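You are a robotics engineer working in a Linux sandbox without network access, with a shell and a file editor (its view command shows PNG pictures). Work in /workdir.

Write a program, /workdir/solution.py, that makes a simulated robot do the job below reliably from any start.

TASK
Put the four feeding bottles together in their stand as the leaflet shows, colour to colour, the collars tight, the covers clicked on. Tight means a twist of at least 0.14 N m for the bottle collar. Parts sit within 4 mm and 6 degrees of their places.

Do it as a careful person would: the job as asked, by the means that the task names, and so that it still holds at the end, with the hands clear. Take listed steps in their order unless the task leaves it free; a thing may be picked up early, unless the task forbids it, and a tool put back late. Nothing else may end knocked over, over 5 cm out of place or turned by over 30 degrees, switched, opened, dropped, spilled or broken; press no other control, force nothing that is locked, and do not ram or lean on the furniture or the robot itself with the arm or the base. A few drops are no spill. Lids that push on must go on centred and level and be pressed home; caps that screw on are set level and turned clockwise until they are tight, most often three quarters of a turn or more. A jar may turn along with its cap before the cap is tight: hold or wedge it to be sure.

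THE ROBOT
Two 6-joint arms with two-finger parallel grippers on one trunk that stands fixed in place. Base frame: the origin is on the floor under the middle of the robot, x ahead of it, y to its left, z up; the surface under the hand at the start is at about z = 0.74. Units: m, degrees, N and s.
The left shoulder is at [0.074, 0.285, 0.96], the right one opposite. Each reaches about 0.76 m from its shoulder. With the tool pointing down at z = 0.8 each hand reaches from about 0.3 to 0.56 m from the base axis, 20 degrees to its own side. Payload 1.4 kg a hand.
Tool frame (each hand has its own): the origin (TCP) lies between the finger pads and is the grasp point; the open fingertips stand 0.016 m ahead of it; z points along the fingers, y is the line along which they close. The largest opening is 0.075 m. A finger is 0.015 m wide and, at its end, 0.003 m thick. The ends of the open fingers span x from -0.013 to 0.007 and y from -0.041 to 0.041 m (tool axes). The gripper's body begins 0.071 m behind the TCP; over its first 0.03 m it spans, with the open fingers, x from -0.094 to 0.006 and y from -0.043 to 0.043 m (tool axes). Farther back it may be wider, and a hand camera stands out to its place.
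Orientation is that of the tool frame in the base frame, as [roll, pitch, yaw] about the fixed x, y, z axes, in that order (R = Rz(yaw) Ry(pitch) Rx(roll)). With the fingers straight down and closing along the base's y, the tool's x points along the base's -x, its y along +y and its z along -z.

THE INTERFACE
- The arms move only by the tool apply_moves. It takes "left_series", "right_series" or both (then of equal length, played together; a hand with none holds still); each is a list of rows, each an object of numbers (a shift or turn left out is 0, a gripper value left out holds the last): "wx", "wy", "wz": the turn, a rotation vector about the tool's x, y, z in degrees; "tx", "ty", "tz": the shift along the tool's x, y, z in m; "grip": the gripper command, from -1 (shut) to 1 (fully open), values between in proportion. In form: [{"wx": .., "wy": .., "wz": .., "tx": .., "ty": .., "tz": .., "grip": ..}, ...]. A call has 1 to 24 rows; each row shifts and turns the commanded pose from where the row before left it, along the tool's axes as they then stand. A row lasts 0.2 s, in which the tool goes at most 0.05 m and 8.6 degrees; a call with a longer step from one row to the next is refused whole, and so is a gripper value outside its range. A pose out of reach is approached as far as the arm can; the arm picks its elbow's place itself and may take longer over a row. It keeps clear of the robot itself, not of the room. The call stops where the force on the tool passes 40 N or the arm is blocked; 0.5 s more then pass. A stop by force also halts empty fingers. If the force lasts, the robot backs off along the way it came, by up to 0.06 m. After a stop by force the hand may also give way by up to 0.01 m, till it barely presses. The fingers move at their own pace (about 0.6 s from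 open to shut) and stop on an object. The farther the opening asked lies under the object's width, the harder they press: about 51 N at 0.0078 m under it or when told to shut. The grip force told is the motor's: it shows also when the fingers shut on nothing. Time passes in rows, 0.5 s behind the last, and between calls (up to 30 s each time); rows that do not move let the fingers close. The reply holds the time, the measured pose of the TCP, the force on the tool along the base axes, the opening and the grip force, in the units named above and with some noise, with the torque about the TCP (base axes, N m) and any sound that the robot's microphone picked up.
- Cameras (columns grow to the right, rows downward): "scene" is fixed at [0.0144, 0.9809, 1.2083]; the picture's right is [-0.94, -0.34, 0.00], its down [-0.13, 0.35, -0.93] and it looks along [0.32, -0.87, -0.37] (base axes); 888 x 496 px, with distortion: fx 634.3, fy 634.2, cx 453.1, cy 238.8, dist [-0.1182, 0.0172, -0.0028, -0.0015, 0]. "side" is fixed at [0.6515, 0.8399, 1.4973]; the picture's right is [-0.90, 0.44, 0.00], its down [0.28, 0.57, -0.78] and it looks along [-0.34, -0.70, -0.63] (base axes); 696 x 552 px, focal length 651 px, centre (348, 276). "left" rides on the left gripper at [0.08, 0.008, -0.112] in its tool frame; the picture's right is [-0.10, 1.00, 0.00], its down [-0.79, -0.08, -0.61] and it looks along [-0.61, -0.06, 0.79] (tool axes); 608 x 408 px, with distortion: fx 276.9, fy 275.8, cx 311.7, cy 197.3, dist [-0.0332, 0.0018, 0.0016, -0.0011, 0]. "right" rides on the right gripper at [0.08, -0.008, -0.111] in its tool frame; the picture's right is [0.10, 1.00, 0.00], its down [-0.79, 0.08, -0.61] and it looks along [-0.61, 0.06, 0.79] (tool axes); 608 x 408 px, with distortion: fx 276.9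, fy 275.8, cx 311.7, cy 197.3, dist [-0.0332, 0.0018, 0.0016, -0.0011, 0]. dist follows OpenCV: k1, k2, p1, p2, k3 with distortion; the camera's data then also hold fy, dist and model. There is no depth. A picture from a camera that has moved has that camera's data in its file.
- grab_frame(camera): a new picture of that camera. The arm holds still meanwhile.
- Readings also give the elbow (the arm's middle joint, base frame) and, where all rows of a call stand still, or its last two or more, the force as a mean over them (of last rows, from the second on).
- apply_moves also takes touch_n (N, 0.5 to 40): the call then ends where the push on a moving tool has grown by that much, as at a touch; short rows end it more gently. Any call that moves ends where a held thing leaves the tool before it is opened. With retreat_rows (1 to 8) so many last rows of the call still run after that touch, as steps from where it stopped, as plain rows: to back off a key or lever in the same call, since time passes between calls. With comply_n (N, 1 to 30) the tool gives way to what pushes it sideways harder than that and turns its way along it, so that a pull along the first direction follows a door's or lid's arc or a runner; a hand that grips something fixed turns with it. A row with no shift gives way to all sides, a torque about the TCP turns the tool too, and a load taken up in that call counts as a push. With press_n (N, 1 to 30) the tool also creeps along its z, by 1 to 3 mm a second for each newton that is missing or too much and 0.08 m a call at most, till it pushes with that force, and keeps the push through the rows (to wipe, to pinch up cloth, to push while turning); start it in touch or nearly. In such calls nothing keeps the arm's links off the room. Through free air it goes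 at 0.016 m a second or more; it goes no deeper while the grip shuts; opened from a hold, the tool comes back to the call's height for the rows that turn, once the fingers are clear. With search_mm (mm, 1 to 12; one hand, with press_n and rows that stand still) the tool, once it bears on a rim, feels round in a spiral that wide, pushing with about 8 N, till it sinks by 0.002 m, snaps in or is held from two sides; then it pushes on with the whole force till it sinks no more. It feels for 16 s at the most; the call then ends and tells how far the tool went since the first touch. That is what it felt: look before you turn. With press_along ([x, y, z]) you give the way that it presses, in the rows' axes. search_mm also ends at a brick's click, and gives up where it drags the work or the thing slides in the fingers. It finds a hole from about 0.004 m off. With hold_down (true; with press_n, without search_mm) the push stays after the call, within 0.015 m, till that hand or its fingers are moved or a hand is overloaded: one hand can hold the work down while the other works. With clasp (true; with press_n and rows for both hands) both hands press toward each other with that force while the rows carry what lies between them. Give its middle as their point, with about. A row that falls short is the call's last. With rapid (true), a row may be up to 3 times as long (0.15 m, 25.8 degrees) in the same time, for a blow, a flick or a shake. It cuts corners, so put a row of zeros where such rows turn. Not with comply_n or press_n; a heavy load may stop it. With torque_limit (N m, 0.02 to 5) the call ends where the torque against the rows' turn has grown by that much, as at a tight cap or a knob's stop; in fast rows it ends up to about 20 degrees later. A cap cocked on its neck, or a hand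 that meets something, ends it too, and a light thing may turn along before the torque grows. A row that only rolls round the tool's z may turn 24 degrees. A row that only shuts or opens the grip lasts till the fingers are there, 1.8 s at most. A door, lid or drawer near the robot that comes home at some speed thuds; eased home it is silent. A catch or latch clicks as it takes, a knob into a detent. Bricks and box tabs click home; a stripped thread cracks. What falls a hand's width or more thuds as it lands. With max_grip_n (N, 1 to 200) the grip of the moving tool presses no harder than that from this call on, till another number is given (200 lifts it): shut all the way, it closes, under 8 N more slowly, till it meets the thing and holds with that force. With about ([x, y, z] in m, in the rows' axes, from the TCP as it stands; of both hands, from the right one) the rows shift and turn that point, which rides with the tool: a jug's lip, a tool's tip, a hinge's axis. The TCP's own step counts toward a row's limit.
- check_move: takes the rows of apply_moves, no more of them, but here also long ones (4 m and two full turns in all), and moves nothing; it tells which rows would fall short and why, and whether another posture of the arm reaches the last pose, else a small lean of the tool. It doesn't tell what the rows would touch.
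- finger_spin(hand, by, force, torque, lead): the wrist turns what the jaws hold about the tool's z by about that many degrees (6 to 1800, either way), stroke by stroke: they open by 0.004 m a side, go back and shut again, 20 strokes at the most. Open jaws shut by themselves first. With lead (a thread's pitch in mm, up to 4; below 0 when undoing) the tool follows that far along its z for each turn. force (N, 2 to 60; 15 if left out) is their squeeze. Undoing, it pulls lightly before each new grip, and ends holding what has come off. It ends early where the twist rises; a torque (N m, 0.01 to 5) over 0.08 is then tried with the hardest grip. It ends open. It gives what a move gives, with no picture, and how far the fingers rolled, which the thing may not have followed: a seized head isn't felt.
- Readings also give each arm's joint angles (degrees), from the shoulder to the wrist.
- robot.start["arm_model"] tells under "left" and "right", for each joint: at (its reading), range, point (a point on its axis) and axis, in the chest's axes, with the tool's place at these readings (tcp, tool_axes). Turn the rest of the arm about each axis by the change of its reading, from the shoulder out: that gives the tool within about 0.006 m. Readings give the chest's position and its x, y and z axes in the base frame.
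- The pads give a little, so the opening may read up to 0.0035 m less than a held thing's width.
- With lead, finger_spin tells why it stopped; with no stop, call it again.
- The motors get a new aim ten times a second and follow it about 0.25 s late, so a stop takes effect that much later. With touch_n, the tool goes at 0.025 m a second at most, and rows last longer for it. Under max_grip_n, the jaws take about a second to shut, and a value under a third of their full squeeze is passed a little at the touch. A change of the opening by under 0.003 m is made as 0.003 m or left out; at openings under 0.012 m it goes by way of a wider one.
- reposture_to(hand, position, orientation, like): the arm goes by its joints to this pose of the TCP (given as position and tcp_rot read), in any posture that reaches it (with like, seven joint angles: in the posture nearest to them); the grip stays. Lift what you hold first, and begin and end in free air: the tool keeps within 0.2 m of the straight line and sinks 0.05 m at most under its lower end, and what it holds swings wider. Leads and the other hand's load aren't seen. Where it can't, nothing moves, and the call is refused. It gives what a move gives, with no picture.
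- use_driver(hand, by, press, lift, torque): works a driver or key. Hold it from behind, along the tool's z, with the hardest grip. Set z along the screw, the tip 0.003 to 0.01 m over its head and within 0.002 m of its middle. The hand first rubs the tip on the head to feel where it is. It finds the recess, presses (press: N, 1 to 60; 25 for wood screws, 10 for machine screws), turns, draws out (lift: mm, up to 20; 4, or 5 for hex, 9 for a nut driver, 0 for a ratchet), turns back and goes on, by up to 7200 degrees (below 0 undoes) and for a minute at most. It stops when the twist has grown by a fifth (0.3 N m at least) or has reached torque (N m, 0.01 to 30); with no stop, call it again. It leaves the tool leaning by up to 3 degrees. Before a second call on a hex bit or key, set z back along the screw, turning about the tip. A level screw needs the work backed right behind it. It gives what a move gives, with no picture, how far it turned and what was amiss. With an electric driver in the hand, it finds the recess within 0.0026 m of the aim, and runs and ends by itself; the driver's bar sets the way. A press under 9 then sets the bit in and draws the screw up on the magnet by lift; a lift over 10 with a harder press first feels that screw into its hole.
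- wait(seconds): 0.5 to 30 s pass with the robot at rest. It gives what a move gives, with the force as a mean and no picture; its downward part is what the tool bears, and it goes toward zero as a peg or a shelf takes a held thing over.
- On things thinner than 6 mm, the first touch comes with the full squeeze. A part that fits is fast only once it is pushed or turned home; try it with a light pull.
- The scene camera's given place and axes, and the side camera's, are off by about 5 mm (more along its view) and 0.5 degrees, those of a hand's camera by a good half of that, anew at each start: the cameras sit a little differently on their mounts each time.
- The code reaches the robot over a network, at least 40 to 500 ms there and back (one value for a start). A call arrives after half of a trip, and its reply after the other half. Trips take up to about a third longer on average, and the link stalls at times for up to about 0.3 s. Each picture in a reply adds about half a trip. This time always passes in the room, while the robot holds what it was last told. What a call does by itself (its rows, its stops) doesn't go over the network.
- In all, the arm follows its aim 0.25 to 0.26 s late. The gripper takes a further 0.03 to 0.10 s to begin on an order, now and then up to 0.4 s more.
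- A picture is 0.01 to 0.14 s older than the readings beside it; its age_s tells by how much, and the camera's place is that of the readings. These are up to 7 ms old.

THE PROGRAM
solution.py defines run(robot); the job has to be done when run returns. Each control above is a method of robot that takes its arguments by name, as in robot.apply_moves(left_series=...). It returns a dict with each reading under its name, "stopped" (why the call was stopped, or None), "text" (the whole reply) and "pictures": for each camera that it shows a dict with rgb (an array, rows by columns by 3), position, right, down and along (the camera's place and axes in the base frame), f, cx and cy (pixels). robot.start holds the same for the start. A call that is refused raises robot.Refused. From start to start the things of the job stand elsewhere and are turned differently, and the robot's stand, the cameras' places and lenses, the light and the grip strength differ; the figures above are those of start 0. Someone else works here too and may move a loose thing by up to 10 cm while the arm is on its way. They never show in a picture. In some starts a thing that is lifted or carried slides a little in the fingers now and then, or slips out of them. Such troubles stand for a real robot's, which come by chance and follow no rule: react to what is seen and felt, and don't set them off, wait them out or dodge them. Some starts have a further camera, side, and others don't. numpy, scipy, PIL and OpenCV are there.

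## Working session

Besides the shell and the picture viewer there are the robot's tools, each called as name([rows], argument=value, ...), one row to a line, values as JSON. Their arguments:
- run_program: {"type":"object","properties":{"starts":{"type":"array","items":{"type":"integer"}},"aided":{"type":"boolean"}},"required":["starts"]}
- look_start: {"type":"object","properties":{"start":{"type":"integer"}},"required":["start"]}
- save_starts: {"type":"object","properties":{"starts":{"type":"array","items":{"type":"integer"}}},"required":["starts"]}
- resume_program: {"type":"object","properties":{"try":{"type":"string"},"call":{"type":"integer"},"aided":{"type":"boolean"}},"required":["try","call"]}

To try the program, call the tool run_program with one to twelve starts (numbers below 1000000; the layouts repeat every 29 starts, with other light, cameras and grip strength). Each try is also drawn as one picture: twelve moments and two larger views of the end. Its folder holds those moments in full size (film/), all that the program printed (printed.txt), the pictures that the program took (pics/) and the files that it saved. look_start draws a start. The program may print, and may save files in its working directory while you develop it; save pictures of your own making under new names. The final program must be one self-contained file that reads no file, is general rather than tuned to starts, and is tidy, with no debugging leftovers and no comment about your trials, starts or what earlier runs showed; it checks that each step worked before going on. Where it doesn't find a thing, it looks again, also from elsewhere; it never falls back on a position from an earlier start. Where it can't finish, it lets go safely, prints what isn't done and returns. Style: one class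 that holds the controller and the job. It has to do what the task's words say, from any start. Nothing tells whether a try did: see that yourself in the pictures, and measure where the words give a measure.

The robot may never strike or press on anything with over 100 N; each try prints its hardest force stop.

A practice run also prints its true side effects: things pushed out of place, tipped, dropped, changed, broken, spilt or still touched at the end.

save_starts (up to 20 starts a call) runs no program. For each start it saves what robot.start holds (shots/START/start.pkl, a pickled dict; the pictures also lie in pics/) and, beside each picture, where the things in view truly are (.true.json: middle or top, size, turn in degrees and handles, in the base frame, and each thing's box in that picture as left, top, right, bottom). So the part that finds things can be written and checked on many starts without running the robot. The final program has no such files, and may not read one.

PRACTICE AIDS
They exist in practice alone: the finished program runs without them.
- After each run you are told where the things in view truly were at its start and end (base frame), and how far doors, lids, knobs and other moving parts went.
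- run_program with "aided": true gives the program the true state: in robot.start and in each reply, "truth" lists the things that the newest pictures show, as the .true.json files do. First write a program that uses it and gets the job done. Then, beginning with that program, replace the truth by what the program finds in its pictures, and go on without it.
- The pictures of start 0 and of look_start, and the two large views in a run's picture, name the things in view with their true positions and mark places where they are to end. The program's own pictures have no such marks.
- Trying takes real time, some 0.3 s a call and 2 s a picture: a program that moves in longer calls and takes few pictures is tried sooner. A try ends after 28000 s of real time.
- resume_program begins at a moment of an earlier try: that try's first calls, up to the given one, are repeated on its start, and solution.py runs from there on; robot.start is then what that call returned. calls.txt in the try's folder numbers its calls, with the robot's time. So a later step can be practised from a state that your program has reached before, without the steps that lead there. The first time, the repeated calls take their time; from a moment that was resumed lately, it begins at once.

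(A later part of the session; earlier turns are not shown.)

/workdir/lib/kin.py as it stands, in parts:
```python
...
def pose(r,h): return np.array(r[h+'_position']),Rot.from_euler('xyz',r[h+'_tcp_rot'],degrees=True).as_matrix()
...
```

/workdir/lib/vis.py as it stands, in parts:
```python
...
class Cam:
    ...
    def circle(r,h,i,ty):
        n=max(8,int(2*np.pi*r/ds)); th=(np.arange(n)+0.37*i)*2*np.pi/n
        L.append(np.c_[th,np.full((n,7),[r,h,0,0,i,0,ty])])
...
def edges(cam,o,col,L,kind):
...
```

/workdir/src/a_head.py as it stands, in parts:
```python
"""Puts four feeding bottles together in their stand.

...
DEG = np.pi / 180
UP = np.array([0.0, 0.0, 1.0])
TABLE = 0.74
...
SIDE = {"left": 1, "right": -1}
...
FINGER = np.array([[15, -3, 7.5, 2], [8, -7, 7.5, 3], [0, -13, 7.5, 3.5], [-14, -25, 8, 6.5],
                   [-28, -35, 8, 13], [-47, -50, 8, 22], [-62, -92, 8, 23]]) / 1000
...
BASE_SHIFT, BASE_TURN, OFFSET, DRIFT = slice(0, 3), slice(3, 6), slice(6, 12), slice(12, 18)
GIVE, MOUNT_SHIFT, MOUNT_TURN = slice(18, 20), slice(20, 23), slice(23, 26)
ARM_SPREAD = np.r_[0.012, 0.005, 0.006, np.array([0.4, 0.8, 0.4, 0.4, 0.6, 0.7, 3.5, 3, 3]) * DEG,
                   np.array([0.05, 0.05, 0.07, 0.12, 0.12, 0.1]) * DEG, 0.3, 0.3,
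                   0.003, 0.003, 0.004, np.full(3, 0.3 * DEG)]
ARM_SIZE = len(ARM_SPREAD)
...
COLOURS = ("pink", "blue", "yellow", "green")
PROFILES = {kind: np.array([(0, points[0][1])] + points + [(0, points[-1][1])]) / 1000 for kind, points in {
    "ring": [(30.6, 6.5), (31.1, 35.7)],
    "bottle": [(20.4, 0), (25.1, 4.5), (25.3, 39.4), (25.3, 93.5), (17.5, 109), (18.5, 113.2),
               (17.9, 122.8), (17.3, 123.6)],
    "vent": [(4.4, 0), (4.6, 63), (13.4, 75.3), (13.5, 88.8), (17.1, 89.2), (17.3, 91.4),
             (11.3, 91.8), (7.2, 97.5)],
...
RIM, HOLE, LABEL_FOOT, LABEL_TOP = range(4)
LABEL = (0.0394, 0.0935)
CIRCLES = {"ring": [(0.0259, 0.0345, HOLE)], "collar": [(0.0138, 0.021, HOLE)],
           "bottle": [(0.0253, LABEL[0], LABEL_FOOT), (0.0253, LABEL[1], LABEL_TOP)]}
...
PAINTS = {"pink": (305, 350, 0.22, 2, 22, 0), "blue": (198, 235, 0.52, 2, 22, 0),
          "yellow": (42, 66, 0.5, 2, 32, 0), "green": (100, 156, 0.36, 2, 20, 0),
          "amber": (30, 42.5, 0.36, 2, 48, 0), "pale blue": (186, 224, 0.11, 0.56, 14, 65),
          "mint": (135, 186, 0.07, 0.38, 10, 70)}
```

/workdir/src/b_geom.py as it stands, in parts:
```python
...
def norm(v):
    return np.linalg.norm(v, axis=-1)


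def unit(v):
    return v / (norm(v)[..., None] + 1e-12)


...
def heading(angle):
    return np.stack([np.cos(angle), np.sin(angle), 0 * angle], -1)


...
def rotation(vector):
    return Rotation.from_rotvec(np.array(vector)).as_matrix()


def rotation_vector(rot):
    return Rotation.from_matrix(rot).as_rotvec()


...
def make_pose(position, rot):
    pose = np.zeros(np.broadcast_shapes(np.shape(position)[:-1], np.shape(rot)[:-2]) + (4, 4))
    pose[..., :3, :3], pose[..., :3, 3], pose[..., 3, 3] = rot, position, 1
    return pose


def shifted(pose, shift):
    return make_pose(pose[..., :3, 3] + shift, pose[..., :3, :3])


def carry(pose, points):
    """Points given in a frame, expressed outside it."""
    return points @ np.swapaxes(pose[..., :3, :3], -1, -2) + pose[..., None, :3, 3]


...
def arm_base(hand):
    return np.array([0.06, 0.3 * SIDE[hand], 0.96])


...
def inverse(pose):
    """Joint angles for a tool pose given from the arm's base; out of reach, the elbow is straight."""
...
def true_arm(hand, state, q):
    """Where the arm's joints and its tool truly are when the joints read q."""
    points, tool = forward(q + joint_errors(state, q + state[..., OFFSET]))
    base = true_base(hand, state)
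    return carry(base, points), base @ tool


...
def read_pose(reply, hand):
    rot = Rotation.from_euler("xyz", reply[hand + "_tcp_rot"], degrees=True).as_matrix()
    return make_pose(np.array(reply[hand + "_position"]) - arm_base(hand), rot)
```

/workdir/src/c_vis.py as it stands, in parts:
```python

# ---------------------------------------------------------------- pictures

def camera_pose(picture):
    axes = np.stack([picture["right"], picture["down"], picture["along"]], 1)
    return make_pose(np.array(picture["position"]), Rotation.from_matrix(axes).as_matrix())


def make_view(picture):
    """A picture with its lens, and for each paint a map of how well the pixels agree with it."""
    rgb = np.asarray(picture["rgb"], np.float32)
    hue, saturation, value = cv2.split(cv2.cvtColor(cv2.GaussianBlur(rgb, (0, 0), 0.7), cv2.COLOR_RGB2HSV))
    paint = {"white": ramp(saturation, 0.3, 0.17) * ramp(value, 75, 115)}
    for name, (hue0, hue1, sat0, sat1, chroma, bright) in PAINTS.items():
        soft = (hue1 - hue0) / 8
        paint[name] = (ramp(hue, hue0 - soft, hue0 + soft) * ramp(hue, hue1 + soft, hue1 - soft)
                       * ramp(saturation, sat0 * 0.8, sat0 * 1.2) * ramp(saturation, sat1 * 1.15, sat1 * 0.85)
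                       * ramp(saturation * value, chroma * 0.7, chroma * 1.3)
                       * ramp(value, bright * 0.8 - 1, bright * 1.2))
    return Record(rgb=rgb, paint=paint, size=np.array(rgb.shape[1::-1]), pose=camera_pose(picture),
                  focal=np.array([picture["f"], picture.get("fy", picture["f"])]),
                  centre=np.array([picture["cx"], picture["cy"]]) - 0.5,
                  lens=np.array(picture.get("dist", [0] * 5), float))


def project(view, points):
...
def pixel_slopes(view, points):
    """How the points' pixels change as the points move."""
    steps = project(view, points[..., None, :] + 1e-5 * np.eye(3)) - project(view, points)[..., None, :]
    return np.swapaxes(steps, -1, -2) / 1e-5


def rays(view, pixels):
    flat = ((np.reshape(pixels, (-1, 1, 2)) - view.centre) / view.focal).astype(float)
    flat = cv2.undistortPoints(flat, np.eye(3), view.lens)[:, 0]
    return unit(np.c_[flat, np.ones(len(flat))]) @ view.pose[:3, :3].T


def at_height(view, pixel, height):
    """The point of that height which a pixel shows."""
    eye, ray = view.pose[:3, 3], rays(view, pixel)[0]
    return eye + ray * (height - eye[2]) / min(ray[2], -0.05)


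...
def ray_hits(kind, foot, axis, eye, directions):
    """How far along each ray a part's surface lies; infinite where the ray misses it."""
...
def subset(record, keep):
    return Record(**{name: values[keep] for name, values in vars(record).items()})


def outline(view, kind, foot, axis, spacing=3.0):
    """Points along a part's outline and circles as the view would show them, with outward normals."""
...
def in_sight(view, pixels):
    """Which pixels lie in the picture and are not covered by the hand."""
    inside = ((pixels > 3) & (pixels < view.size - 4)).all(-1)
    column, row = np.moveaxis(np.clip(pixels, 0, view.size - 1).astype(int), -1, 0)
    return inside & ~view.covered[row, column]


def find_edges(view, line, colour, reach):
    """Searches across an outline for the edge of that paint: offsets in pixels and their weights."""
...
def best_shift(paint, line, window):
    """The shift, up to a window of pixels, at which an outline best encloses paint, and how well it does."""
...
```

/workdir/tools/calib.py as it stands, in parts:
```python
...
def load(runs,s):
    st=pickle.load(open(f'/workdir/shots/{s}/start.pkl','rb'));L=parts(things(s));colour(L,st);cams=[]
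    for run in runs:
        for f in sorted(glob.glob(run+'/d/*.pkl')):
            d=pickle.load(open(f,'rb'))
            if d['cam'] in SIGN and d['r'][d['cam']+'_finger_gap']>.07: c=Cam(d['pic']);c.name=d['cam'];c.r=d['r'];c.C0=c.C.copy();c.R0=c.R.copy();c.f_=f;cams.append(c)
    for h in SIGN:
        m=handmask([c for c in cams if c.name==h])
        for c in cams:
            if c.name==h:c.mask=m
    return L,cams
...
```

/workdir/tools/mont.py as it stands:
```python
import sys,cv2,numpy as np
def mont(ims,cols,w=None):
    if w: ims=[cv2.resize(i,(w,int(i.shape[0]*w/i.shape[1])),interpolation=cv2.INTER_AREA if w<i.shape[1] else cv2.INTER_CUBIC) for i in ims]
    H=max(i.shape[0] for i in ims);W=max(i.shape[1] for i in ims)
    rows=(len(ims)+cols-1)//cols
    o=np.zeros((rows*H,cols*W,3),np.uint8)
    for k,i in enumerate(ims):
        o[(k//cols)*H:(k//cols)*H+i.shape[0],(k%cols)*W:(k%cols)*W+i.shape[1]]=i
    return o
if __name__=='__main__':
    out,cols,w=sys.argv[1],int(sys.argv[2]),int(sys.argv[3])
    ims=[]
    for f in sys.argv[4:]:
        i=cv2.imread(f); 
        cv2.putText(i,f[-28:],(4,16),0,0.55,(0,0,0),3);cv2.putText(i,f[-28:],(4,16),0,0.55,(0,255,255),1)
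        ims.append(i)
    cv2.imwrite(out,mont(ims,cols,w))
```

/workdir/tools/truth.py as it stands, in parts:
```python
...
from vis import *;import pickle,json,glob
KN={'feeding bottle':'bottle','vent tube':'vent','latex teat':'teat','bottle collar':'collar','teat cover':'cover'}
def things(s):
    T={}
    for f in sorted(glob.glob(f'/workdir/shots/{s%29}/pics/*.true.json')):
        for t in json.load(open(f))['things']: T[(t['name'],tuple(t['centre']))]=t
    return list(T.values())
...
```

View /workdir/v/a.png

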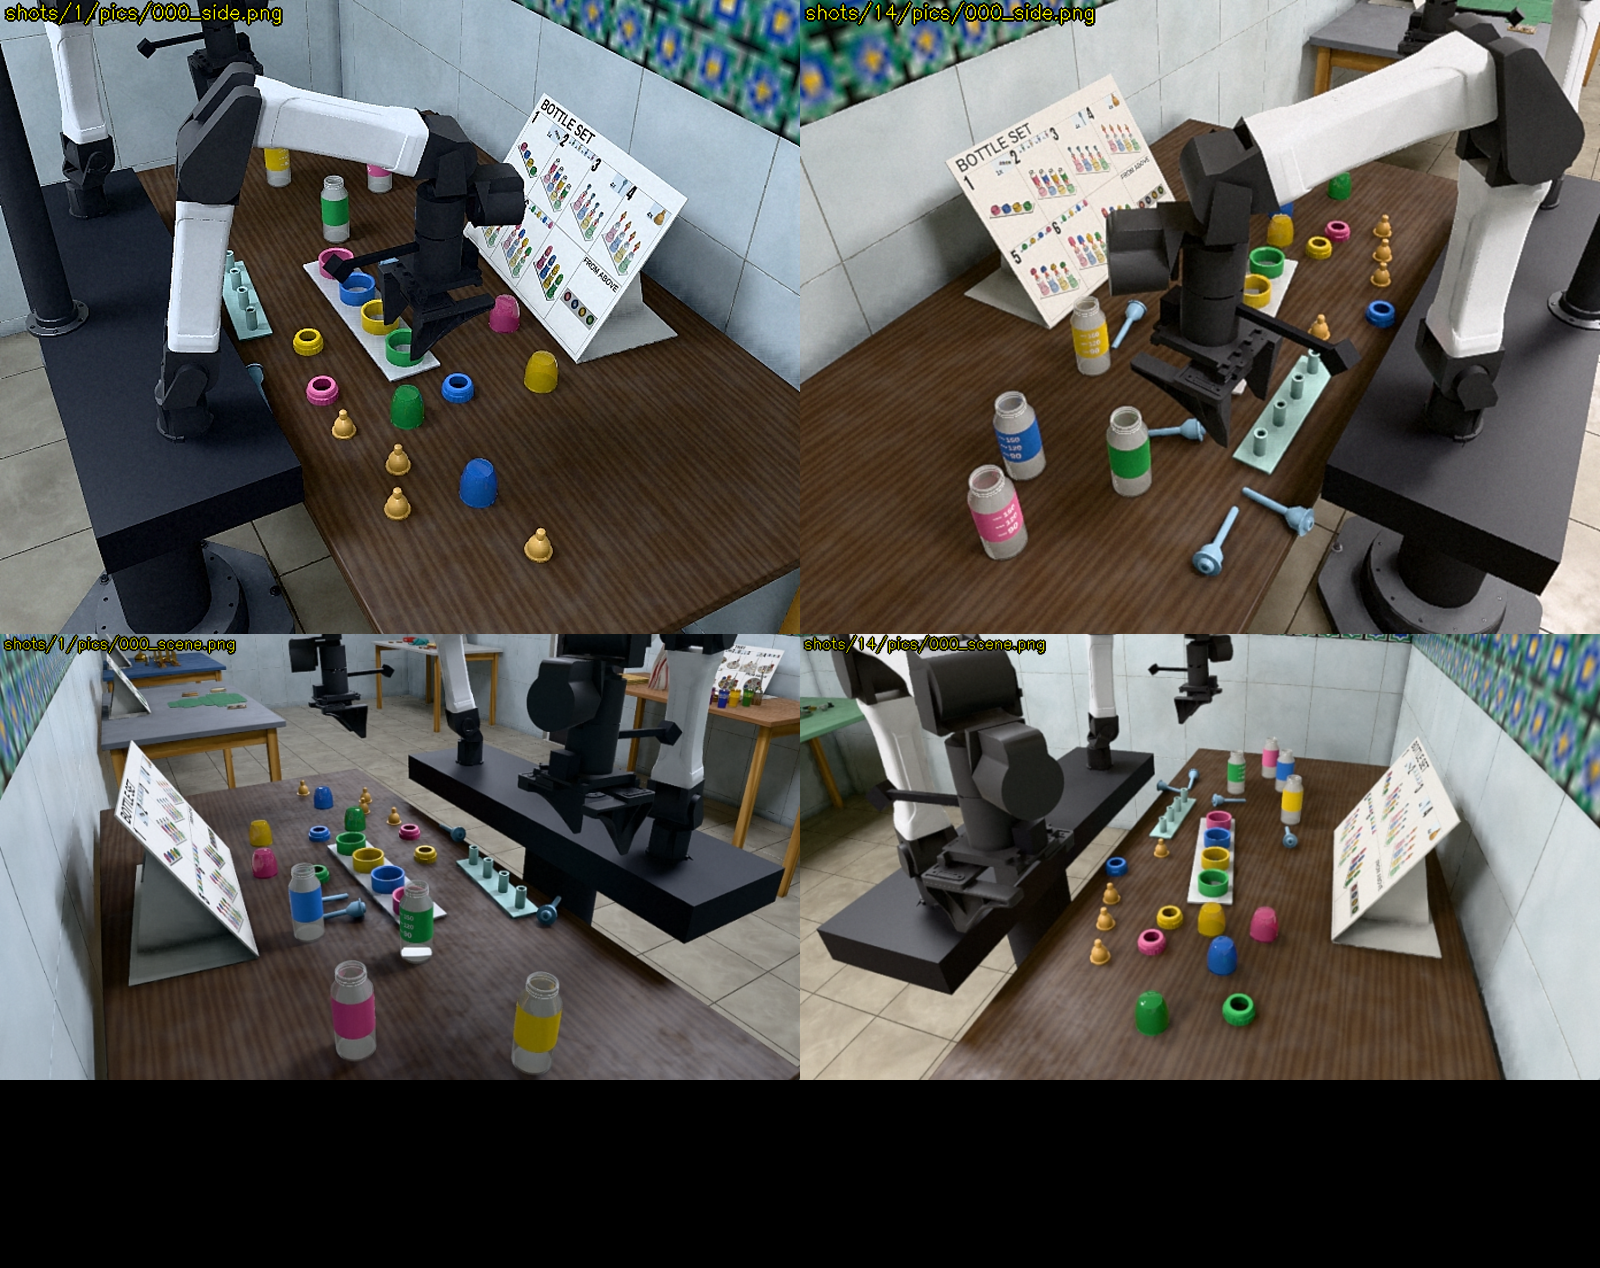

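```bash
cd /workdir; cat > src/d_see.py <<'EOF'


def finger_corners(gap, side):
    """Corners of the cuts through one finger, in the tool frame."""
    return np.array([[x, side * (gap / 2 + y), z] for z, *span, thick in FINGER for x in span for y in (0, thick)])


def resting_height(kind, axis):
    """How high a part's foot lies over the surface that it rests on."""
    return (PROFILES[kind] @ [norm(axis[:2]), -axis[2]]).max()


class Unfinished(Exception):
    """A step could not be done."""


class BottleJob:
    """The controller and the job."""

    def __init__(self, robot):
        self.robot, self.reply = robot, robot.start
        self.parts = []
        self.state = np.zeros(2 * ARM_SIZE + 6 * 4 * len(PROFILES))
        self.cov = np.diag(np.r_[ARM_SPREAD, ARM_SPREAD, 0 * self.state[2 * ARM_SIZE:]] ** 2)
        self.arms = {}
        for k, hand in enumerate(SIDE):
            index = np.arange(k * ARM_SIZE, (k + 1) * ARM_SIZE)
            tool = shifted(read_pose(self.reply, hand), arm_base(hand))
            self.arms[hand] = Record(index=index, state=self.state[index[0]:index[-1] + 1], held=None,
                                     mount=np.linalg.inv(tool) @ camera_pose(self.reply["pictures"][hand]),
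                                     looked_from=self.joints(hand))
        for kind in PROFILES:
            for colour in COLOURS:
                at = 2 * ARM_SIZE + 6 * len(self.parts)
                self.parts.append(Record(
                    kind=kind, paint={"vent": "pale blue", "teat": "amber"}.get(kind, colour),
                    index=np.arange(at, at + 6), foot=self.state[at:at + 3], axis=self.state[at + 3:at + 6],
                    known=False, lost=False, hand=None, stack=None, sightings=0, match=0.0))

    # ------------------------------------------------------------ where things are

    def joints(self, hand):
        return inverse(read_pose(self.reply, hand))

    def tool(self, hand):
        return true_arm(hand, self.arms[hand].state, self.joints(hand))[1]

    def gap(self, hand):
        return self.reply[hand + "_finger_gap"]

    def where(self, part, tool=None):
        """A part's foot and axis in the base frame; those of a held part are kept in the tool frame."""
        if part.hand is None:
            return part.foot.copy(), part.axis.copy()
        tool = self.tool(part.hand) if tool is None else tool
        return tool[:3, :3] @ part.foot + tool[:3, 3], tool[:3, :3] @ part.axis

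    def set_part(self, part, foot, axis, spread, lean):
        """Starts a part's estimate afresh, with these spreads of its position and of its axis."""
        part.foot[:], part.axis[:] = foot, unit(axis)
        self.cov[part.index], self.cov[:, part.index] = 0, 0
        self.doubt([part], spread, lean)

    def doubt(self, parts, spread, lean):
        """Allows for a common shift of these parts, and a tilt about the first one's foot."""
        moves = np.zeros((6, len(self.state)))
        for part in parts:
            moves[:3, part.index[:3]] = np.eye(3) * spread
            moves[3:, part.index[:3]] = np.cross(np.eye(3), part.foot - parts[0].foot) * lean
            moves[3:, part.index[3:]] = np.cross(np.eye(3), part.axis) * lean
        self.cov += moves.T @ moves

    # ------------------------------------------------------------ seeing

    def look(self, hand):
        """Takes a picture with a hand's camera and brings the estimates up to date with it."""
        view = self.open_view(hand, self.robot.grab_frame(camera=hand)["pictures"][hand])
        self.track(view)
        return view

    def open_view(self, hand, picture):
        view, arm = make_view(picture), self.arms[hand]
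        view.hand, view.q = hand, inverse(shifted(view.pose @ np.linalg.inv(arm.mount), -arm_base(hand)))
        keep = np.exp(-norm(view.q - arm.looked_from) / (30 * DEG))
        drift, arm.looked_from = arm.index[DRIFT], view.q
        self.state[drift] *= keep
        self.cov[drift] *= keep
        self.cov[:, drift] *= keep
        self.cov[drift, drift] += (1.03 - keep ** 2) * ARM_SPREAD[DRIFT] ** 2
        self.aim(view)
        nudged = self.camera(hand, arm.state + 1e-5 * np.eye(ARM_SIZE), view.q)[1] @ np.linalg.inv(view.pose)
        view.twists = np.c_[nudged[:, :3, 3], rotation_vector(nudged[:, :3, :3])].T / 1e-5
        covered = np.zeros(view.rgb.shape[:2], np.uint8)
        body = np.array([[x, y, z] for x in (-0.094, 0.008) for y in (-0.07, 0.07) for z in (-0.09, -0.058)])
        for corners in [finger_corners(self.gap(hand), side) for side in (1, -1)] + [body]:
            pixels = project(view, carry(view.tool, corners)).astype(np.int32)
            cv2.fillConvexPoly(covered, cv2.convexHull(pixels), 1)
        margin = int(7 + 3000 * np.sqrt(np.diag(self.cov)[arm.index[MOUNT_SHIFT]].max()))
        view.covered = cv2.dilate(covered, np.ones((margin, margin))) > 0
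        return view

    def camera(self, hand, state, q):
        tool = true_arm(hand, state, q)[1]
        return tool, tool @ self.arms[hand].mount @ make_pose(state[..., MOUNT_SHIFT],
                                                              rotation(state[..., MOUNT_TURN]))

    def aim(self, view):
        view.tool, view.pose = self.camera(view.hand, self.arms[view.hand].state, view.q)

    def seen_at(self, view, part):
        return self.where(part, view.tool if part.hand == view.hand else None)

    def middle(self, view, part):
        foot, axis = self.seen_at(view, part)
        return foot + axis * PROFILES[part.kind][-1, 1] / 2

    def visible_outline(self, view, part):
        """The share of a part's outline that nothing hides, and that shows against another paint."""
        line = outline(view, part.kind, *self.seen_at(view, part))
        whole, eye = len(line.mark), view.pose[:3, 3]
        line = subset(line, in_sight(view, line.pixels))
        for other in self.parts:
            if other is part or not other.known or other.lost or not len(line.mark):
                continue
            towards = self.middle(view, other) - eye
            size = norm(PROFILES[other.kind] - [0, PROFILES[other.kind][-1, 1] / 2]).max()
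            if norm(np.cross(unit(line.points - eye), towards)).min() > size + 0.004:
                continue
            within, beyond = (ray_hits(other.kind, *self.seen_at(view, other), eye,
                                       rays(view, line.pixels + shift * line.across)) for shift in (-2, 2.5))
            alike = other.paint == part.paint and other.kind != "bottle"
            hidden = (within < line.distance - 0.002) | (beyond < line.distance - 0.012)
            line = subset(line, ~hidden & ~(alike & np.isfinite(beyond)))
        return line, len(line.mark) / max(whole, 1)

    def sensitivity(self, view, part, points, slopes):
        """How picture measures with these slopes at points of a part change with the state."""
        rows = np.zeros((len(points), len(self.state)))
        arm, (foot, axis) = self.arms[view.hand], self.seen_at(view, part)
        rows[:, arm.index] = -np.c_[slopes, np.cross(points, slopes)] @ view.twists
        frame = np.eye(3)
        if part.hand:
            rows[:, arm.index[:MOUNT_SHIFT.start]] = 0
            frame = view.tool[:3, :3]
        rows[:, part.index] = np.c_[slopes @ frame, np.cross(np.cross(points - foot, slopes), axis) @ frame]
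        return rows

    def centre_on(self, view, parts):
        """Shifts the estimates till the parts' outlines lie on their paint, as a start for the edge fit."""
        cov = self.cov.copy()

        def forecast(part):
            point = self.middle(view, part)
            rows = self.sensitivity(view, part, np.array([point, point]), pixel_slopes(view, point))
            return project(view, point), rows, rows @ cov @ rows.T + 1.2 ** 2 * np.eye(2)

        for _ in range(3):
            matches = []
            for part in parts:
                pixel, _, spread = forecast(part)
                window = int(min(50, 3.5 * np.sqrt(np.linalg.eigvalsh(spread)[1])))
                if window > 5 and (window < 20 or part.paint in COLOURS):
                    line = self.visible_outline(view, part)[0]
                    shift, score = best_shift(view.paint[part.paint], line, window)
                    if score > 0.45 and line.painted.sum() > 14:
                        matches.append((score, part, pixel + shift))
            for _, part, found in sorted(matches, key=lambda match: -match[0]):
                pixel, rows, spread = forecast(part)
                if (found - pixel) @ np.linalg.solve(spread, found - pixel) < 20:
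                    gain = cov @ rows.T @ np.linalg.inv(spread)
                    self.state += gain @ (found - pixel)
                    cov -= gain @ rows @ cov
                    self.aim(view)
            if not matches:
                break

    def fit_edges(self, view, parts, prior, cov, reaches):
        """An iterated Kalman update from the parts' edges. Returns the new covariance."""
        posterior = cov
        for reach in reaches:
            size = len(prior)
            normal = np.zeros((size + 1, size + 1))
            for part in parts:
                line, part.share = self.visible_outline(view, part)
                part.shown, part.match, part.support = line.painted.sum(), 0.0, 0
                if part.shown < 8:
                    continue
                offset, weight = find_edges(view, line, part.paint, reach)
                close = (weight > 0) & (np.abs(offset) < max(reach - 1, 1.2))
                part.match = close[line.painted].mean()
                part.support = close.sum() - 2 * (~close & line.painted).sum()
                if part.match < 0.45:
                    continue
                weight *= np.where(line.painted, 1, 0.4) / (1 + (offset / (0.4 * reach)) ** 2)
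                weight *= min(1, 25 / weight.sum()) / 0.45 ** 2
                rows = self.sensitivity(view, part, line.points, line.slopes)
                rows = np.c_[rows, offset + rows @ (self.state - prior)]
                swell = 0.25 ** 2 + (0.00015 * view.focal[0] / line.distance.mean()) ** 2
                common = weight @ rows  # a swelling of the whole outline tells nothing
                normal += (rows.T * weight) @ rows - np.outer(common, common) / (weight.sum() + 1 / swell)
            posterior = np.linalg.solve(np.eye(size) + cov @ normal[:size, :size], cov)
            self.state[:] = prior + posterior @ normal[:size, size]
            for part in self.parts:
                part.axis[:] = unit(part.axis)
            self.aim(view)
        return (posterior + posterior.T) / 2

    def track(self, view):
        parts = []
        for part in self.parts:
            part.match, part.shown, part.share = 0.0, 0, 0.0
            if part.known and not part.lost and part.hand in (None, view.hand):
                local = (self.middle(view, part) - view.pose[:3, 3]) @ view.pose[:3, :3]
                if norm(local) < 0.62 and local[2] > 0.5 * norm(local):
                    parts.append(part)
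        prior = self.state.copy()
        self.centre_on(view, parts)
        self.cov = self.fit_edges(view, parts, prior, self.cov, (4, 3, 2, 2))
        for part in parts:
            part.sightings += part.match > 0.6 and part.share > 0.4

    def unexplained_blobs(self, view, paint):
        """Patches of a paint over the table that belong to no known part."""
        mask = ((view.paint[paint] > 0.5) & ~view.covered).astype(np.uint8)
        for part in self.parts:
            if part.known and not part.lost and (part.paint == paint or part.kind == "bottle"):
                pixels = outline(view, part.kind, *self.seen_at(view, part)).pixels
                if len(pixels) > 2 and part.kind == "vent":
                    for pixel in pixels:
                        cv2.circle(mask, tuple(pixel.astype(int)), 3, 0, -1)
                    foot, axis = self.seen_at(view, part)
                    for radius, height in PROFILES["vent"][1:5]:
                        point = foot + height * axis
                        size = int(radius * view.focal[0] / norm(point - view.pose[:3, 3]))
                        cv2.circle(mask, tuple(project(view, point).astype(int)), size, 0, -1)
                elif len(pixels) > 2 and part.paint == paint:
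                    hull = cv2.convexHull(pixels.astype(np.int32))
                    cv2.fillConvexPoly(mask, hull, 0)
                    cv2.polylines(mask, [hull], True, 0, 5)
        _, labels, stats, centres = cv2.connectedComponentsWithStats(mask)
        for (*_, width, height, area), centre in zip(stats[1:], centres[1:]):
            point = at_height(view, centre, TABLE + 0.02)
            distance = norm(point - view.pose[:3, 3])
            if (area * (distance / view.focal[0]) ** 2 > 0.018 ** 2 and area > 40 and distance < 0.58
                    and 0.1 < point[0] < 0.95 and abs(point[1]) < 0.9):
                yield centre, max(width, height), mask

    def discover(self, view, fallen=False):
        """Searches a view for the parts whose place is not known; with fallen, in every resting pose."""
        for paint in dict.fromkeys(part.paint for part in self.parts):
            for _ in range(3):
                if not any(part.paint == paint and (part.lost or not part.known) for part in self.parts):
                    break
                if not any(self.identify(view, paint, *blob, fallen) for blob in self.unexplained_blobs(view, paint)):
                    break

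    def identify(self, view, paint, centre, size, mask, fallen):
        """Tries the shapes of that paint on a blob, and takes the best one if it is a missing part."""
        missing = [part for part in self.parts if part.paint == paint and (part.lost or not part.known)]
        spare, saved = missing[0], self.state.copy()
        probe = Record(**vars(spare))
        probe.hand = None
        image = view.paint[paint] * cv2.dilate(mask, np.ones((3, 3)))
        guesses = []
        for kind in dict.fromkeys(part.kind for part in self.parts if part.paint == paint):
            wanted = fallen and any(part.kind == kind for part in missing)
            for tilt in RESTING_TILTS[kind][:None if wanted else 1]:
                for azimuth in range(0, 360, 15) if 0 < tilt < 180 else [0]:
                    axis = np.sin(tilt * DEG) * heading(azimuth * DEG) + np.cos(tilt * DEG) * UP
                    middle = axis * PAINTED_MIDDLE[kind]
                    height = TABLE + (kind != "ring") * resting_height(kind, axis) + middle[2]
                    line = outline(view, kind, at_height(view, centre, height) - middle, axis)
                    shift, score = best_shift(image, line, min(40, size // 2 + 2))
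                    guesses.append((score, kind, at_height(view, centre + shift, height) - middle, axis))
        best = None
        for score, probe.kind, foot, axis in sorted(guesses, key=lambda guess: -guess[0])[:4]:
            if score > 0.3:
                probe.foot[:], probe.axis[:] = foot, axis
                cov, lying = np.zeros_like(self.cov), abs(axis[2]) < 0.9
                cov[probe.index, probe.index] = np.array([0.01, 0.01] + [0.003 * lying] + [0.15 * lying] * 2
                                                         + [0.05 * lying]) ** 2
                self.fit_edges(view, [probe], self.state.copy(), cov, (4, 3, 2, 2))
                if probe.match > 0.72 and probe.share > 0.6 and probe.support > (best[0] if best else 12):
                    best = probe.support, probe.kind, probe.foot.copy(), probe.axis.copy(), lying
        self.state[:] = saved
        choices = [part for part in missing if best and part.kind == best[1]]
        if not choices:
            return False
        _, _, foot, axis, lying = best
        part = min(choices, key=lambda choice: norm(choice.foot - foot))
        part.known, part.lost, part.hand, part.sightings = True, False, None, 0
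        self.set_part(part, foot, axis, [0.05, 0.05, 0.003 if lying else 0.0001],
                      np.array([[0.06], [0.06], [0.2]]) * lying)
        self.cov = self.fit_edges(view, [part], self.state.copy(), self.cov, (2, 2))
        return True
EOF
cat >> src/a_head.py <<'EOF'
PAINTED_MIDDLE = {"ring": 0.022, "bottle": 0.066, "vent": 0.064, "teat": 0.014, "collar": 0.01, "cover": 0.025}
# How far a part's axis leans from upright when it rests on the table; the usual way comes first.
RESTING_TILTS = {"ring": [0], "bottle": [0, 90], "vent": [82], "teat": [0, 109], "collar": [0, 180, 100],
                 "cover": [0, 180, 97]}
EOF
cat > tools/build.sh <<'EOF'
#!/bin/bash
cat /workdir/src/[a-z]_*.py > /workdir/lib/job.py
EOF
chmod +x tools/build.sh; tools/build.sh
cat > lib/devtools.py <<'EOF'
import os
os.environ.setdefault('OPENBLAS_NUM_THREADS','1')
from job import *
import pickle,json,glob
cv2.setNumThreads(1)
np.set_printoptions(suppress=True,linewidth=200,precision=2)
KN={'feeding bottle':'bottle','vent tube':'vent','latex teat':'teat','bottle collar':'collar','teat cover':'cover','bottle stand':'stand'}
def things(s):
    T={}
    for f in sorted(glob.glob(f'/workdir/shots/{s%29}/pics/*.true.json')):
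        for t in json.load(open(f))['things']: T[(t['name'],tuple(t['centre']))]=t
    return list(T.values())
def overlay(J,view,k=1.5):
    im=cv2.resize(np.clip(view.rgb,0,255).astype(np.uint8)[...,::-1],None,fx=k,fy=k,interpolation=cv2.INTER_CUBIC)
    cs,_=cv2.findContours(view.covered.astype(np.uint8),cv2.RETR_EXTERNAL,cv2.CHAIN_APPROX_SIMPLE)
    cv2.polylines(im,[(c*k).astype(np.int32) for c in cs],True,(120,120,0),1)
    for p in J.parts:
        if p.known and not p.lost and p.hand in(None,view.hand):
            l,sh=J.visible_outline(view,p)
            col=(0,255,0) if p.match>.6 else (0,0,255)
            for u in l.pixels: cv2.circle(im,tuple(np.round((u+.5)*k-.5).astype(int)),1 if k>1.6 else 0,col,-1)
            if len(l.pixels)>4: cv2.putText(im,'%s%d'%(p.kind[:3],p.match*100),tuple((l.pixels.mean(0)*k).astype(int)-[18,0]),0,.4,(255,255,255),1)
    return im
def compare(J,T):
    """estimated centres against the truth, after a rigid fit in the plane"""
    A=[];B=[];names=[]
    for t in T:
        k=KN.get(t['name'])
        c=[p for p in J.parts if p.kind==k and p.known]
        if not c: continue
        m=[p.foot+p.axis*PROFILES[k][-1,1]/2 for p in c];i=np.argmin(norm(np.array(m)-t['centre']));A.append(m[i]);B.append(t['centre']);names.append(k)
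    A=np.array(A);B=np.array(B);a=(A-A.mean(0))[:,:2]@[1,1j];b=(B-B.mean(0))[:,:2]@[1,1j];r=(b*a.conj()).sum();r/=abs(r)
    e=np.abs(a*r-b)*1e3
    return 'shift %s turn %.2f err %s'%((B.mean(0)-A.mean(0))*1e3,np.angle(r)/DEG,' '.join('%s%.1f'%(n[0],v) for n,v in zip(names,e)))
def armtext(J,h):
    s=J.arms[h].state;sd=np.sqrt(np.diag(J.cov))[J.arms[h].index]
    return '%s base %s %s off %s give %s mount %s %s sd mount %s off %s'%(h,s[0:3]*1e3,s[3:6]/DEG,s[OFFSET]/DEG,s[GIVE],s[MOUNT_SHIFT]*1e3,s[MOUNT_TURN]/DEG,sd[MOUNT_SHIFT]*1e3,sd[OFFSET]/DEG)
EOF
cat > tools/replay.py <<'EOF'
import sys,time;sys.path[:0]=['/workdir/lib','/workdir/tools']
from devtools import *
from mont import mont
s=int(sys.argv[1]);st=pickle.load(open(f'shots/{s}/start.pkl','rb'))
J=BottleJob(Record(start=st));ims=[];t0=time.time()
for f in sorted(glob.glob(f'runs/004_start{s}/d/*.pkl')):
    d=pickle.load(open(f,'rb'))
    if d['cam'] not in SIDE: continue
    J.reply=d['r'];v=J.open_view(d['cam'],d['pic']);J.track(v);n=sum(p.known for p in J.parts);J.discover(v)
    print(f[-7:-4],d['cam'][0],'new',sum(p.known for p in J.parts)-n,'ok',sum(p.match>.6 for p in J.parts),'bad',[(p.kind,p.paint,round(p.match,2)) for p in J.parts if p.known and p.match<.6 and p.share>.5 and p.shown>12]) if '-v' in sys.argv else 0
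    ims.append(overlay(J,v)[:450])
print('time',time.time()-t0,[(p.kind,p.paint) for p in J.parts if not p.known]);print(compare(J,things(s)))
for h in SIDE: print(armtext(J,h))
cv2.imwrite('v/a.png',mont([ims[i] for i in map(int,sys.argv[2].split(','))],2))
pickle.dump((J.state,J.cov,[p.known for p in J.parts]),open(f'cal_{s}.pkl','wb'))
EOF
python3 tools/replay.py 0 0,1,4,12,22,30 -v
```

```text
000 l new 0 ok 0 bad []
001 l new 4 ok 4 bad []
002 l new 2 ok 3 bad []
003 l new 4 ok 8 bad []
004 l new 2 ok 9 bad []
005 l new 1 ok 7 bad []
006 l new 4 ok 11 bad []
007 l new 1 ok 10 bad []
008 l new 0 ok 5 bad [('ring', 'yellow', np.float64(0.53))]
009 l new 0 ok 8 bad [('collar', 'green', np.float64(0.45))]
010 l new 0 ok 0 bad []
011 l new 0 ok 7 bad []
012 l new 0 ok 1 bad [('ring', 'yellow', np.float64(0.58))]
013 l new 0 ok 10 bad []
014 l new 0 ok 0 bad []
015 l new 0 ok 9 bad []
016 l new 0 ok 6 bad []
017 l new 0 ok 1 bad []
018 l new 0 ok 5 bad [('ring', 'yellow', np.float64(0.56))]
019 l new 0 ok 5 bad []
020 l new 0 ok 10 bad []
021 l new 0 ok 0 bad []
022 r new 1 ok 9 bad []
023 r new 0 ok 16 bad []
024 r new 0 ok 5 bad []
025 r new 0 ok 11 bad [('ring', 'yellow', np.float64(0.53)), ('collar', 'yellow', np.float64(0.57))]
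026 r new 1 ok 7 bad []
027 r new 0 ok 5 bad [('collar', 'yellow', np.float64(0.25))]
028 r new 0 ok 6 bad [('teat', 'amber', np.float64(0.59))]
029 r new 0 ok 12 bad [('cover', 'blue', np.float64(0.11))]
030 r new 0 ok 9 bad [('collar', 'yellow', np.float64(0.23))]
031 r new 0 ok 7 bad [('ring', 'yellow', np.float64(0.58)), ('teat', 'amber', np.float64(0.53)), ('collar', 'yellow', np.float64(0.24))]
032 r new 0 ok 3 bad [('cover', 'green', np.float64(0.52))]
033 r new 0 ok 6 bad []
034 r new 0 ok 8 bad [('cover', 'green', np.float64(0.42))]
035 r new 0 ok 13 bad [('ring', 'yellow', np.float64(0.57))]
036 r new 0 ok 7 bad [('ring', 'yellow', np.float64(0.42))]
037 r new 0 ok 5 bad []
038 r new 0 ok 13 bad []
039 r new 0 ok 10 bad [('ring', 'yellow', np.float64(0.42))]
040 r new 0 ok 14 bad []
041 r new 0 ok 7 bad []
042 r new 0 ok 14 bad []
043 r new 0 ok 13 bad []
time 12.277405500411987 [('bottle', 'pink'), ('bottle', 'blue'), ('bottle', 'yellow'), ('bottle', 'green')]
shift [-6.17 -3.32 -0.22] turn -0.28 err v1.3 t0.4 v1.3 t0.5 v0.7 t0.9 v1.4 t0.7 c1.0 c0.6 c0.5
left base [-2.69 -1.1   0.34] [-0.04 -1.05  0.03] off [ 0.02  0.4  -0.41 -1.9  -1.46  1.76] give [-0.16 -0.08] mount [1.48 2.05 4.93] [-0.09 -0.14 -0.13] sd mount [0.65 0.66 0.77] off [0.33 0.12 0.22 0.23 0.08 0.3 ]
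right base [ 2.06  1.33 -0.59] [ 0.03 -0.45  0.09] off [ 0.08 -0.26 -0.62 -1.11  0.05  0.89] give [0.17 0.11] mount [-1.5   1.87 -1.63] [0.01 0.09 0.12] sd mount [0.65 0.42 0.54] off [0.33 0.09 0.14 0.15 0.06 0.3 ]
```

View /workdir/v/a.png

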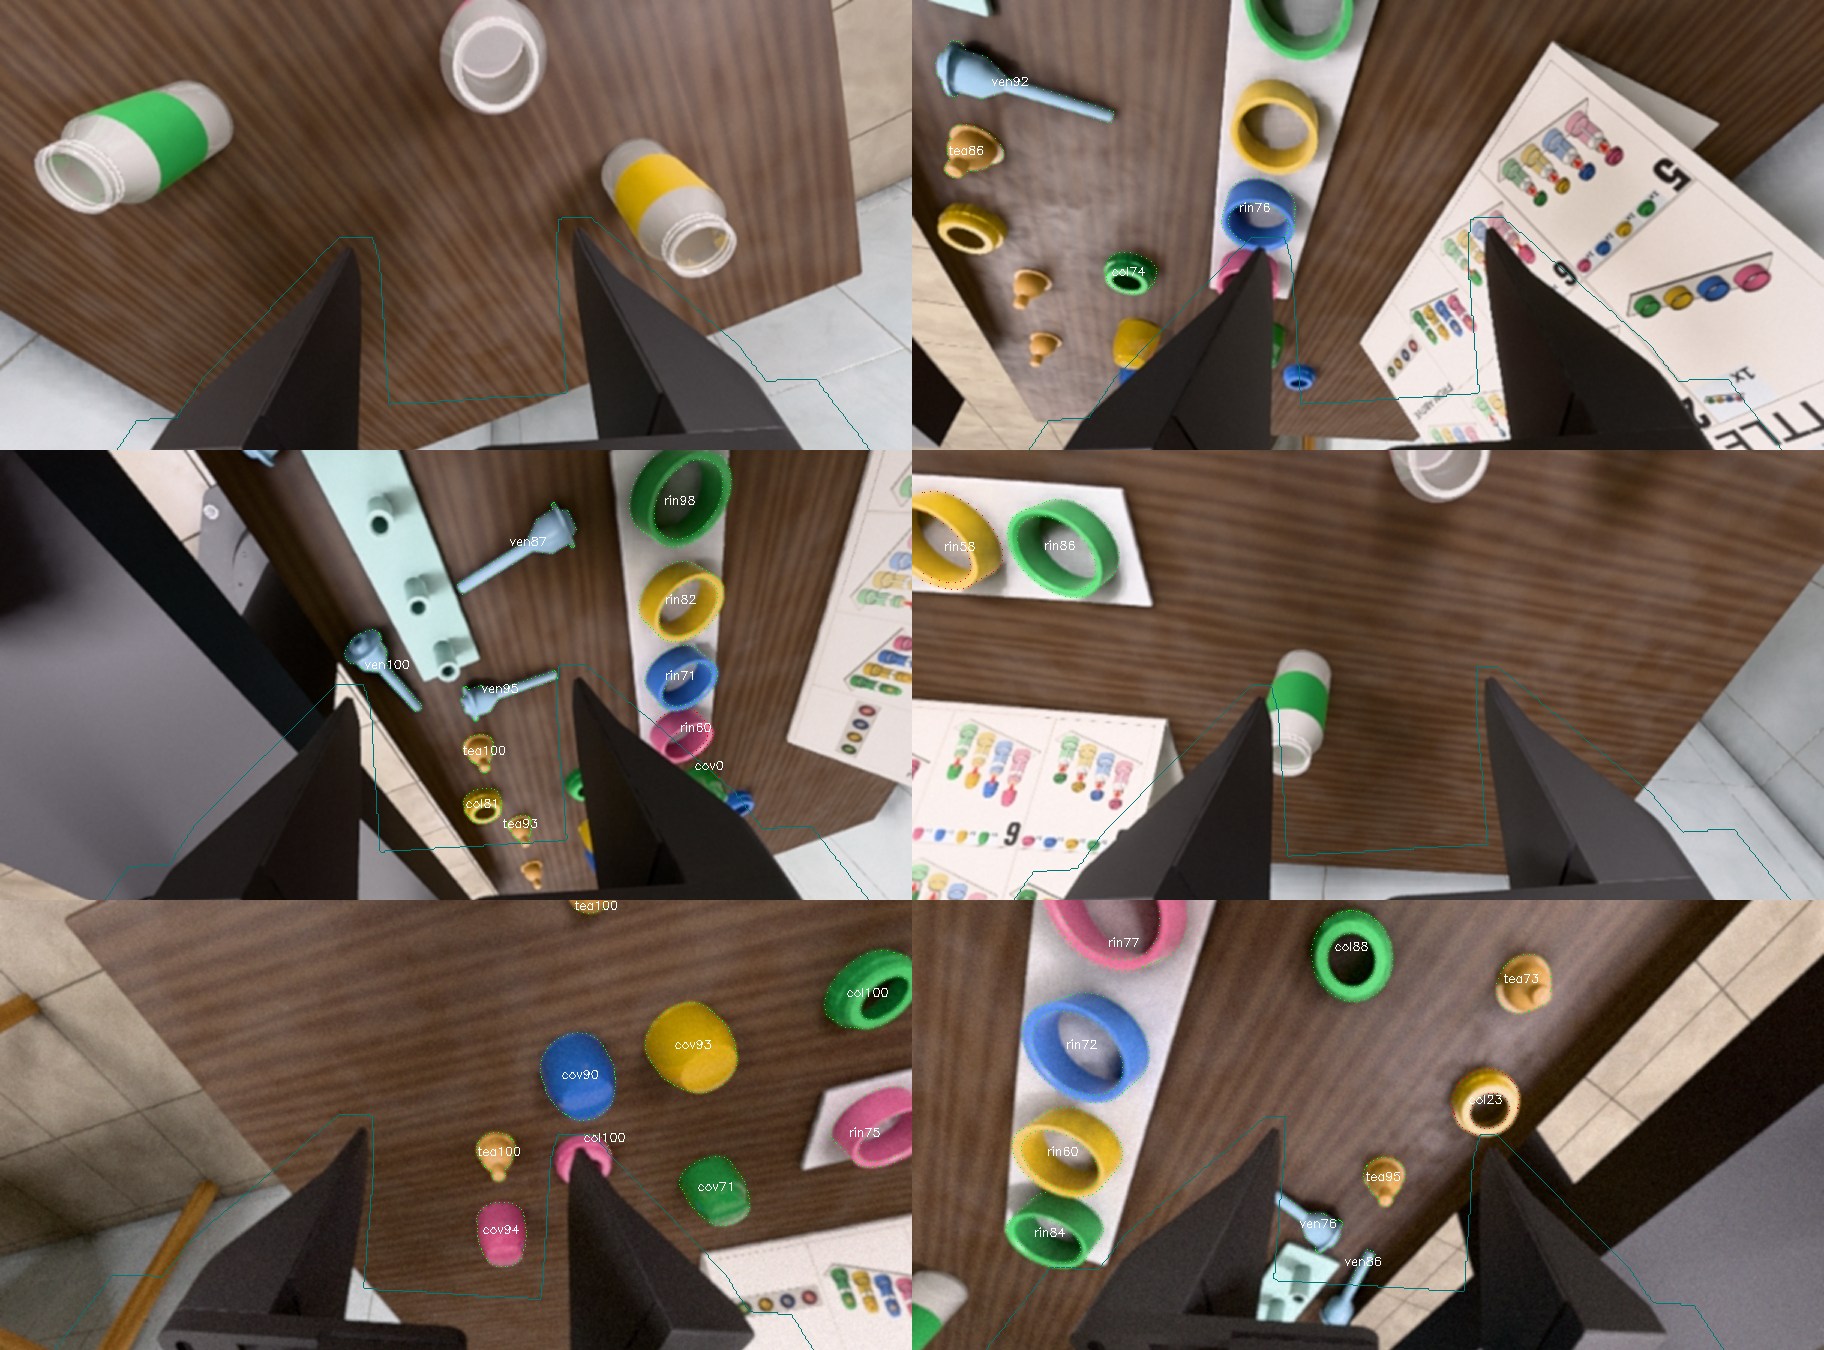

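```bash
cd /workdir; python3 - <<'EOF'
import re
def sub(f,a,b,n=1):
    s=open(f).read(); assert a in s,(f,a); open(f,'w').write(s.replace(a,b) if n==0 else s.replace(a,b,n))
sub('src/a_head.py','''"yellow": (42, 66, 0.5, 2, 32, 0), "green": (100, 156, 0.36, 2, 20, 0),
          "amber": (30, 42.5, 0.36, 2, 48, 0), "pale blue": (186, 224, 0.11, 0.56, 14, 65),
          "mint": (135, 186, 0.07, 0.38, 10, 70)}''','''"yellow": (29, 68, 0.33, 2, 48, 0), "green": (100, 156, 0.33, 2, 20, 0),
          "pale blue": (186, 224, 0.11, 0.56, 14, 65), "mint": (135, 186, 0.07, 0.38, 10, 70)}''')
sub('src/a_head.py','''"ring": [(0.0259, 0.0345, HOLE)], ''','')
sub('src/d_see.py','"teat": "amber"','"teat": "yellow"')
sub('src/d_see.py','part.paint in COLOURS','part.kind not in ("vent", "teat")')
sub('src/c_vis.py','soft = (hue1 - hue0) / 8','soft = 3')
EOF
cat > tools/ed.py <<'EOF'
def sub(f,a,b,n=1):
    f='/workdir/'+f; s=open(f).read(); assert a in s,(f,a); open(f,'w').write(s.replace(a,b) if n==0 else s.replace(a,b,n))
EOF
tools/build.sh; python3 - <<'EOF'
import sys;sys.path[:0]=['/workdir/lib','/workdir/tools']
from devtools import *
st=pickle.load(open('shots/0/start.pkl','rb'));J=BottleJob(Record(start=st))
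d=pickle.load(open('runs/004_start0/d/000.pkl','rb'));J.reply=d['r'];v=J.open_view('left',d['pic'])
for c,size,m in J.unexplained_blobs(v,'green'):
    print(c,size);foot=at_height(v,c,.806)-UP*.066;print(foot);l=outline(v,'bottle',foot,UP);print(len(l.mark),l.painted.sum(),np.bincount(l.mark.astype(int)),best_shift(v.paint['green'],l,30))
    print(J.identify(v,'green',c,size,m,False))
EOF
```

```text
[108.84  87.06] 77
[0.56 0.31 0.74]
205 121 [131   0  41  33] (array([-15,  10]), np.float32(0.34585395))
False
```

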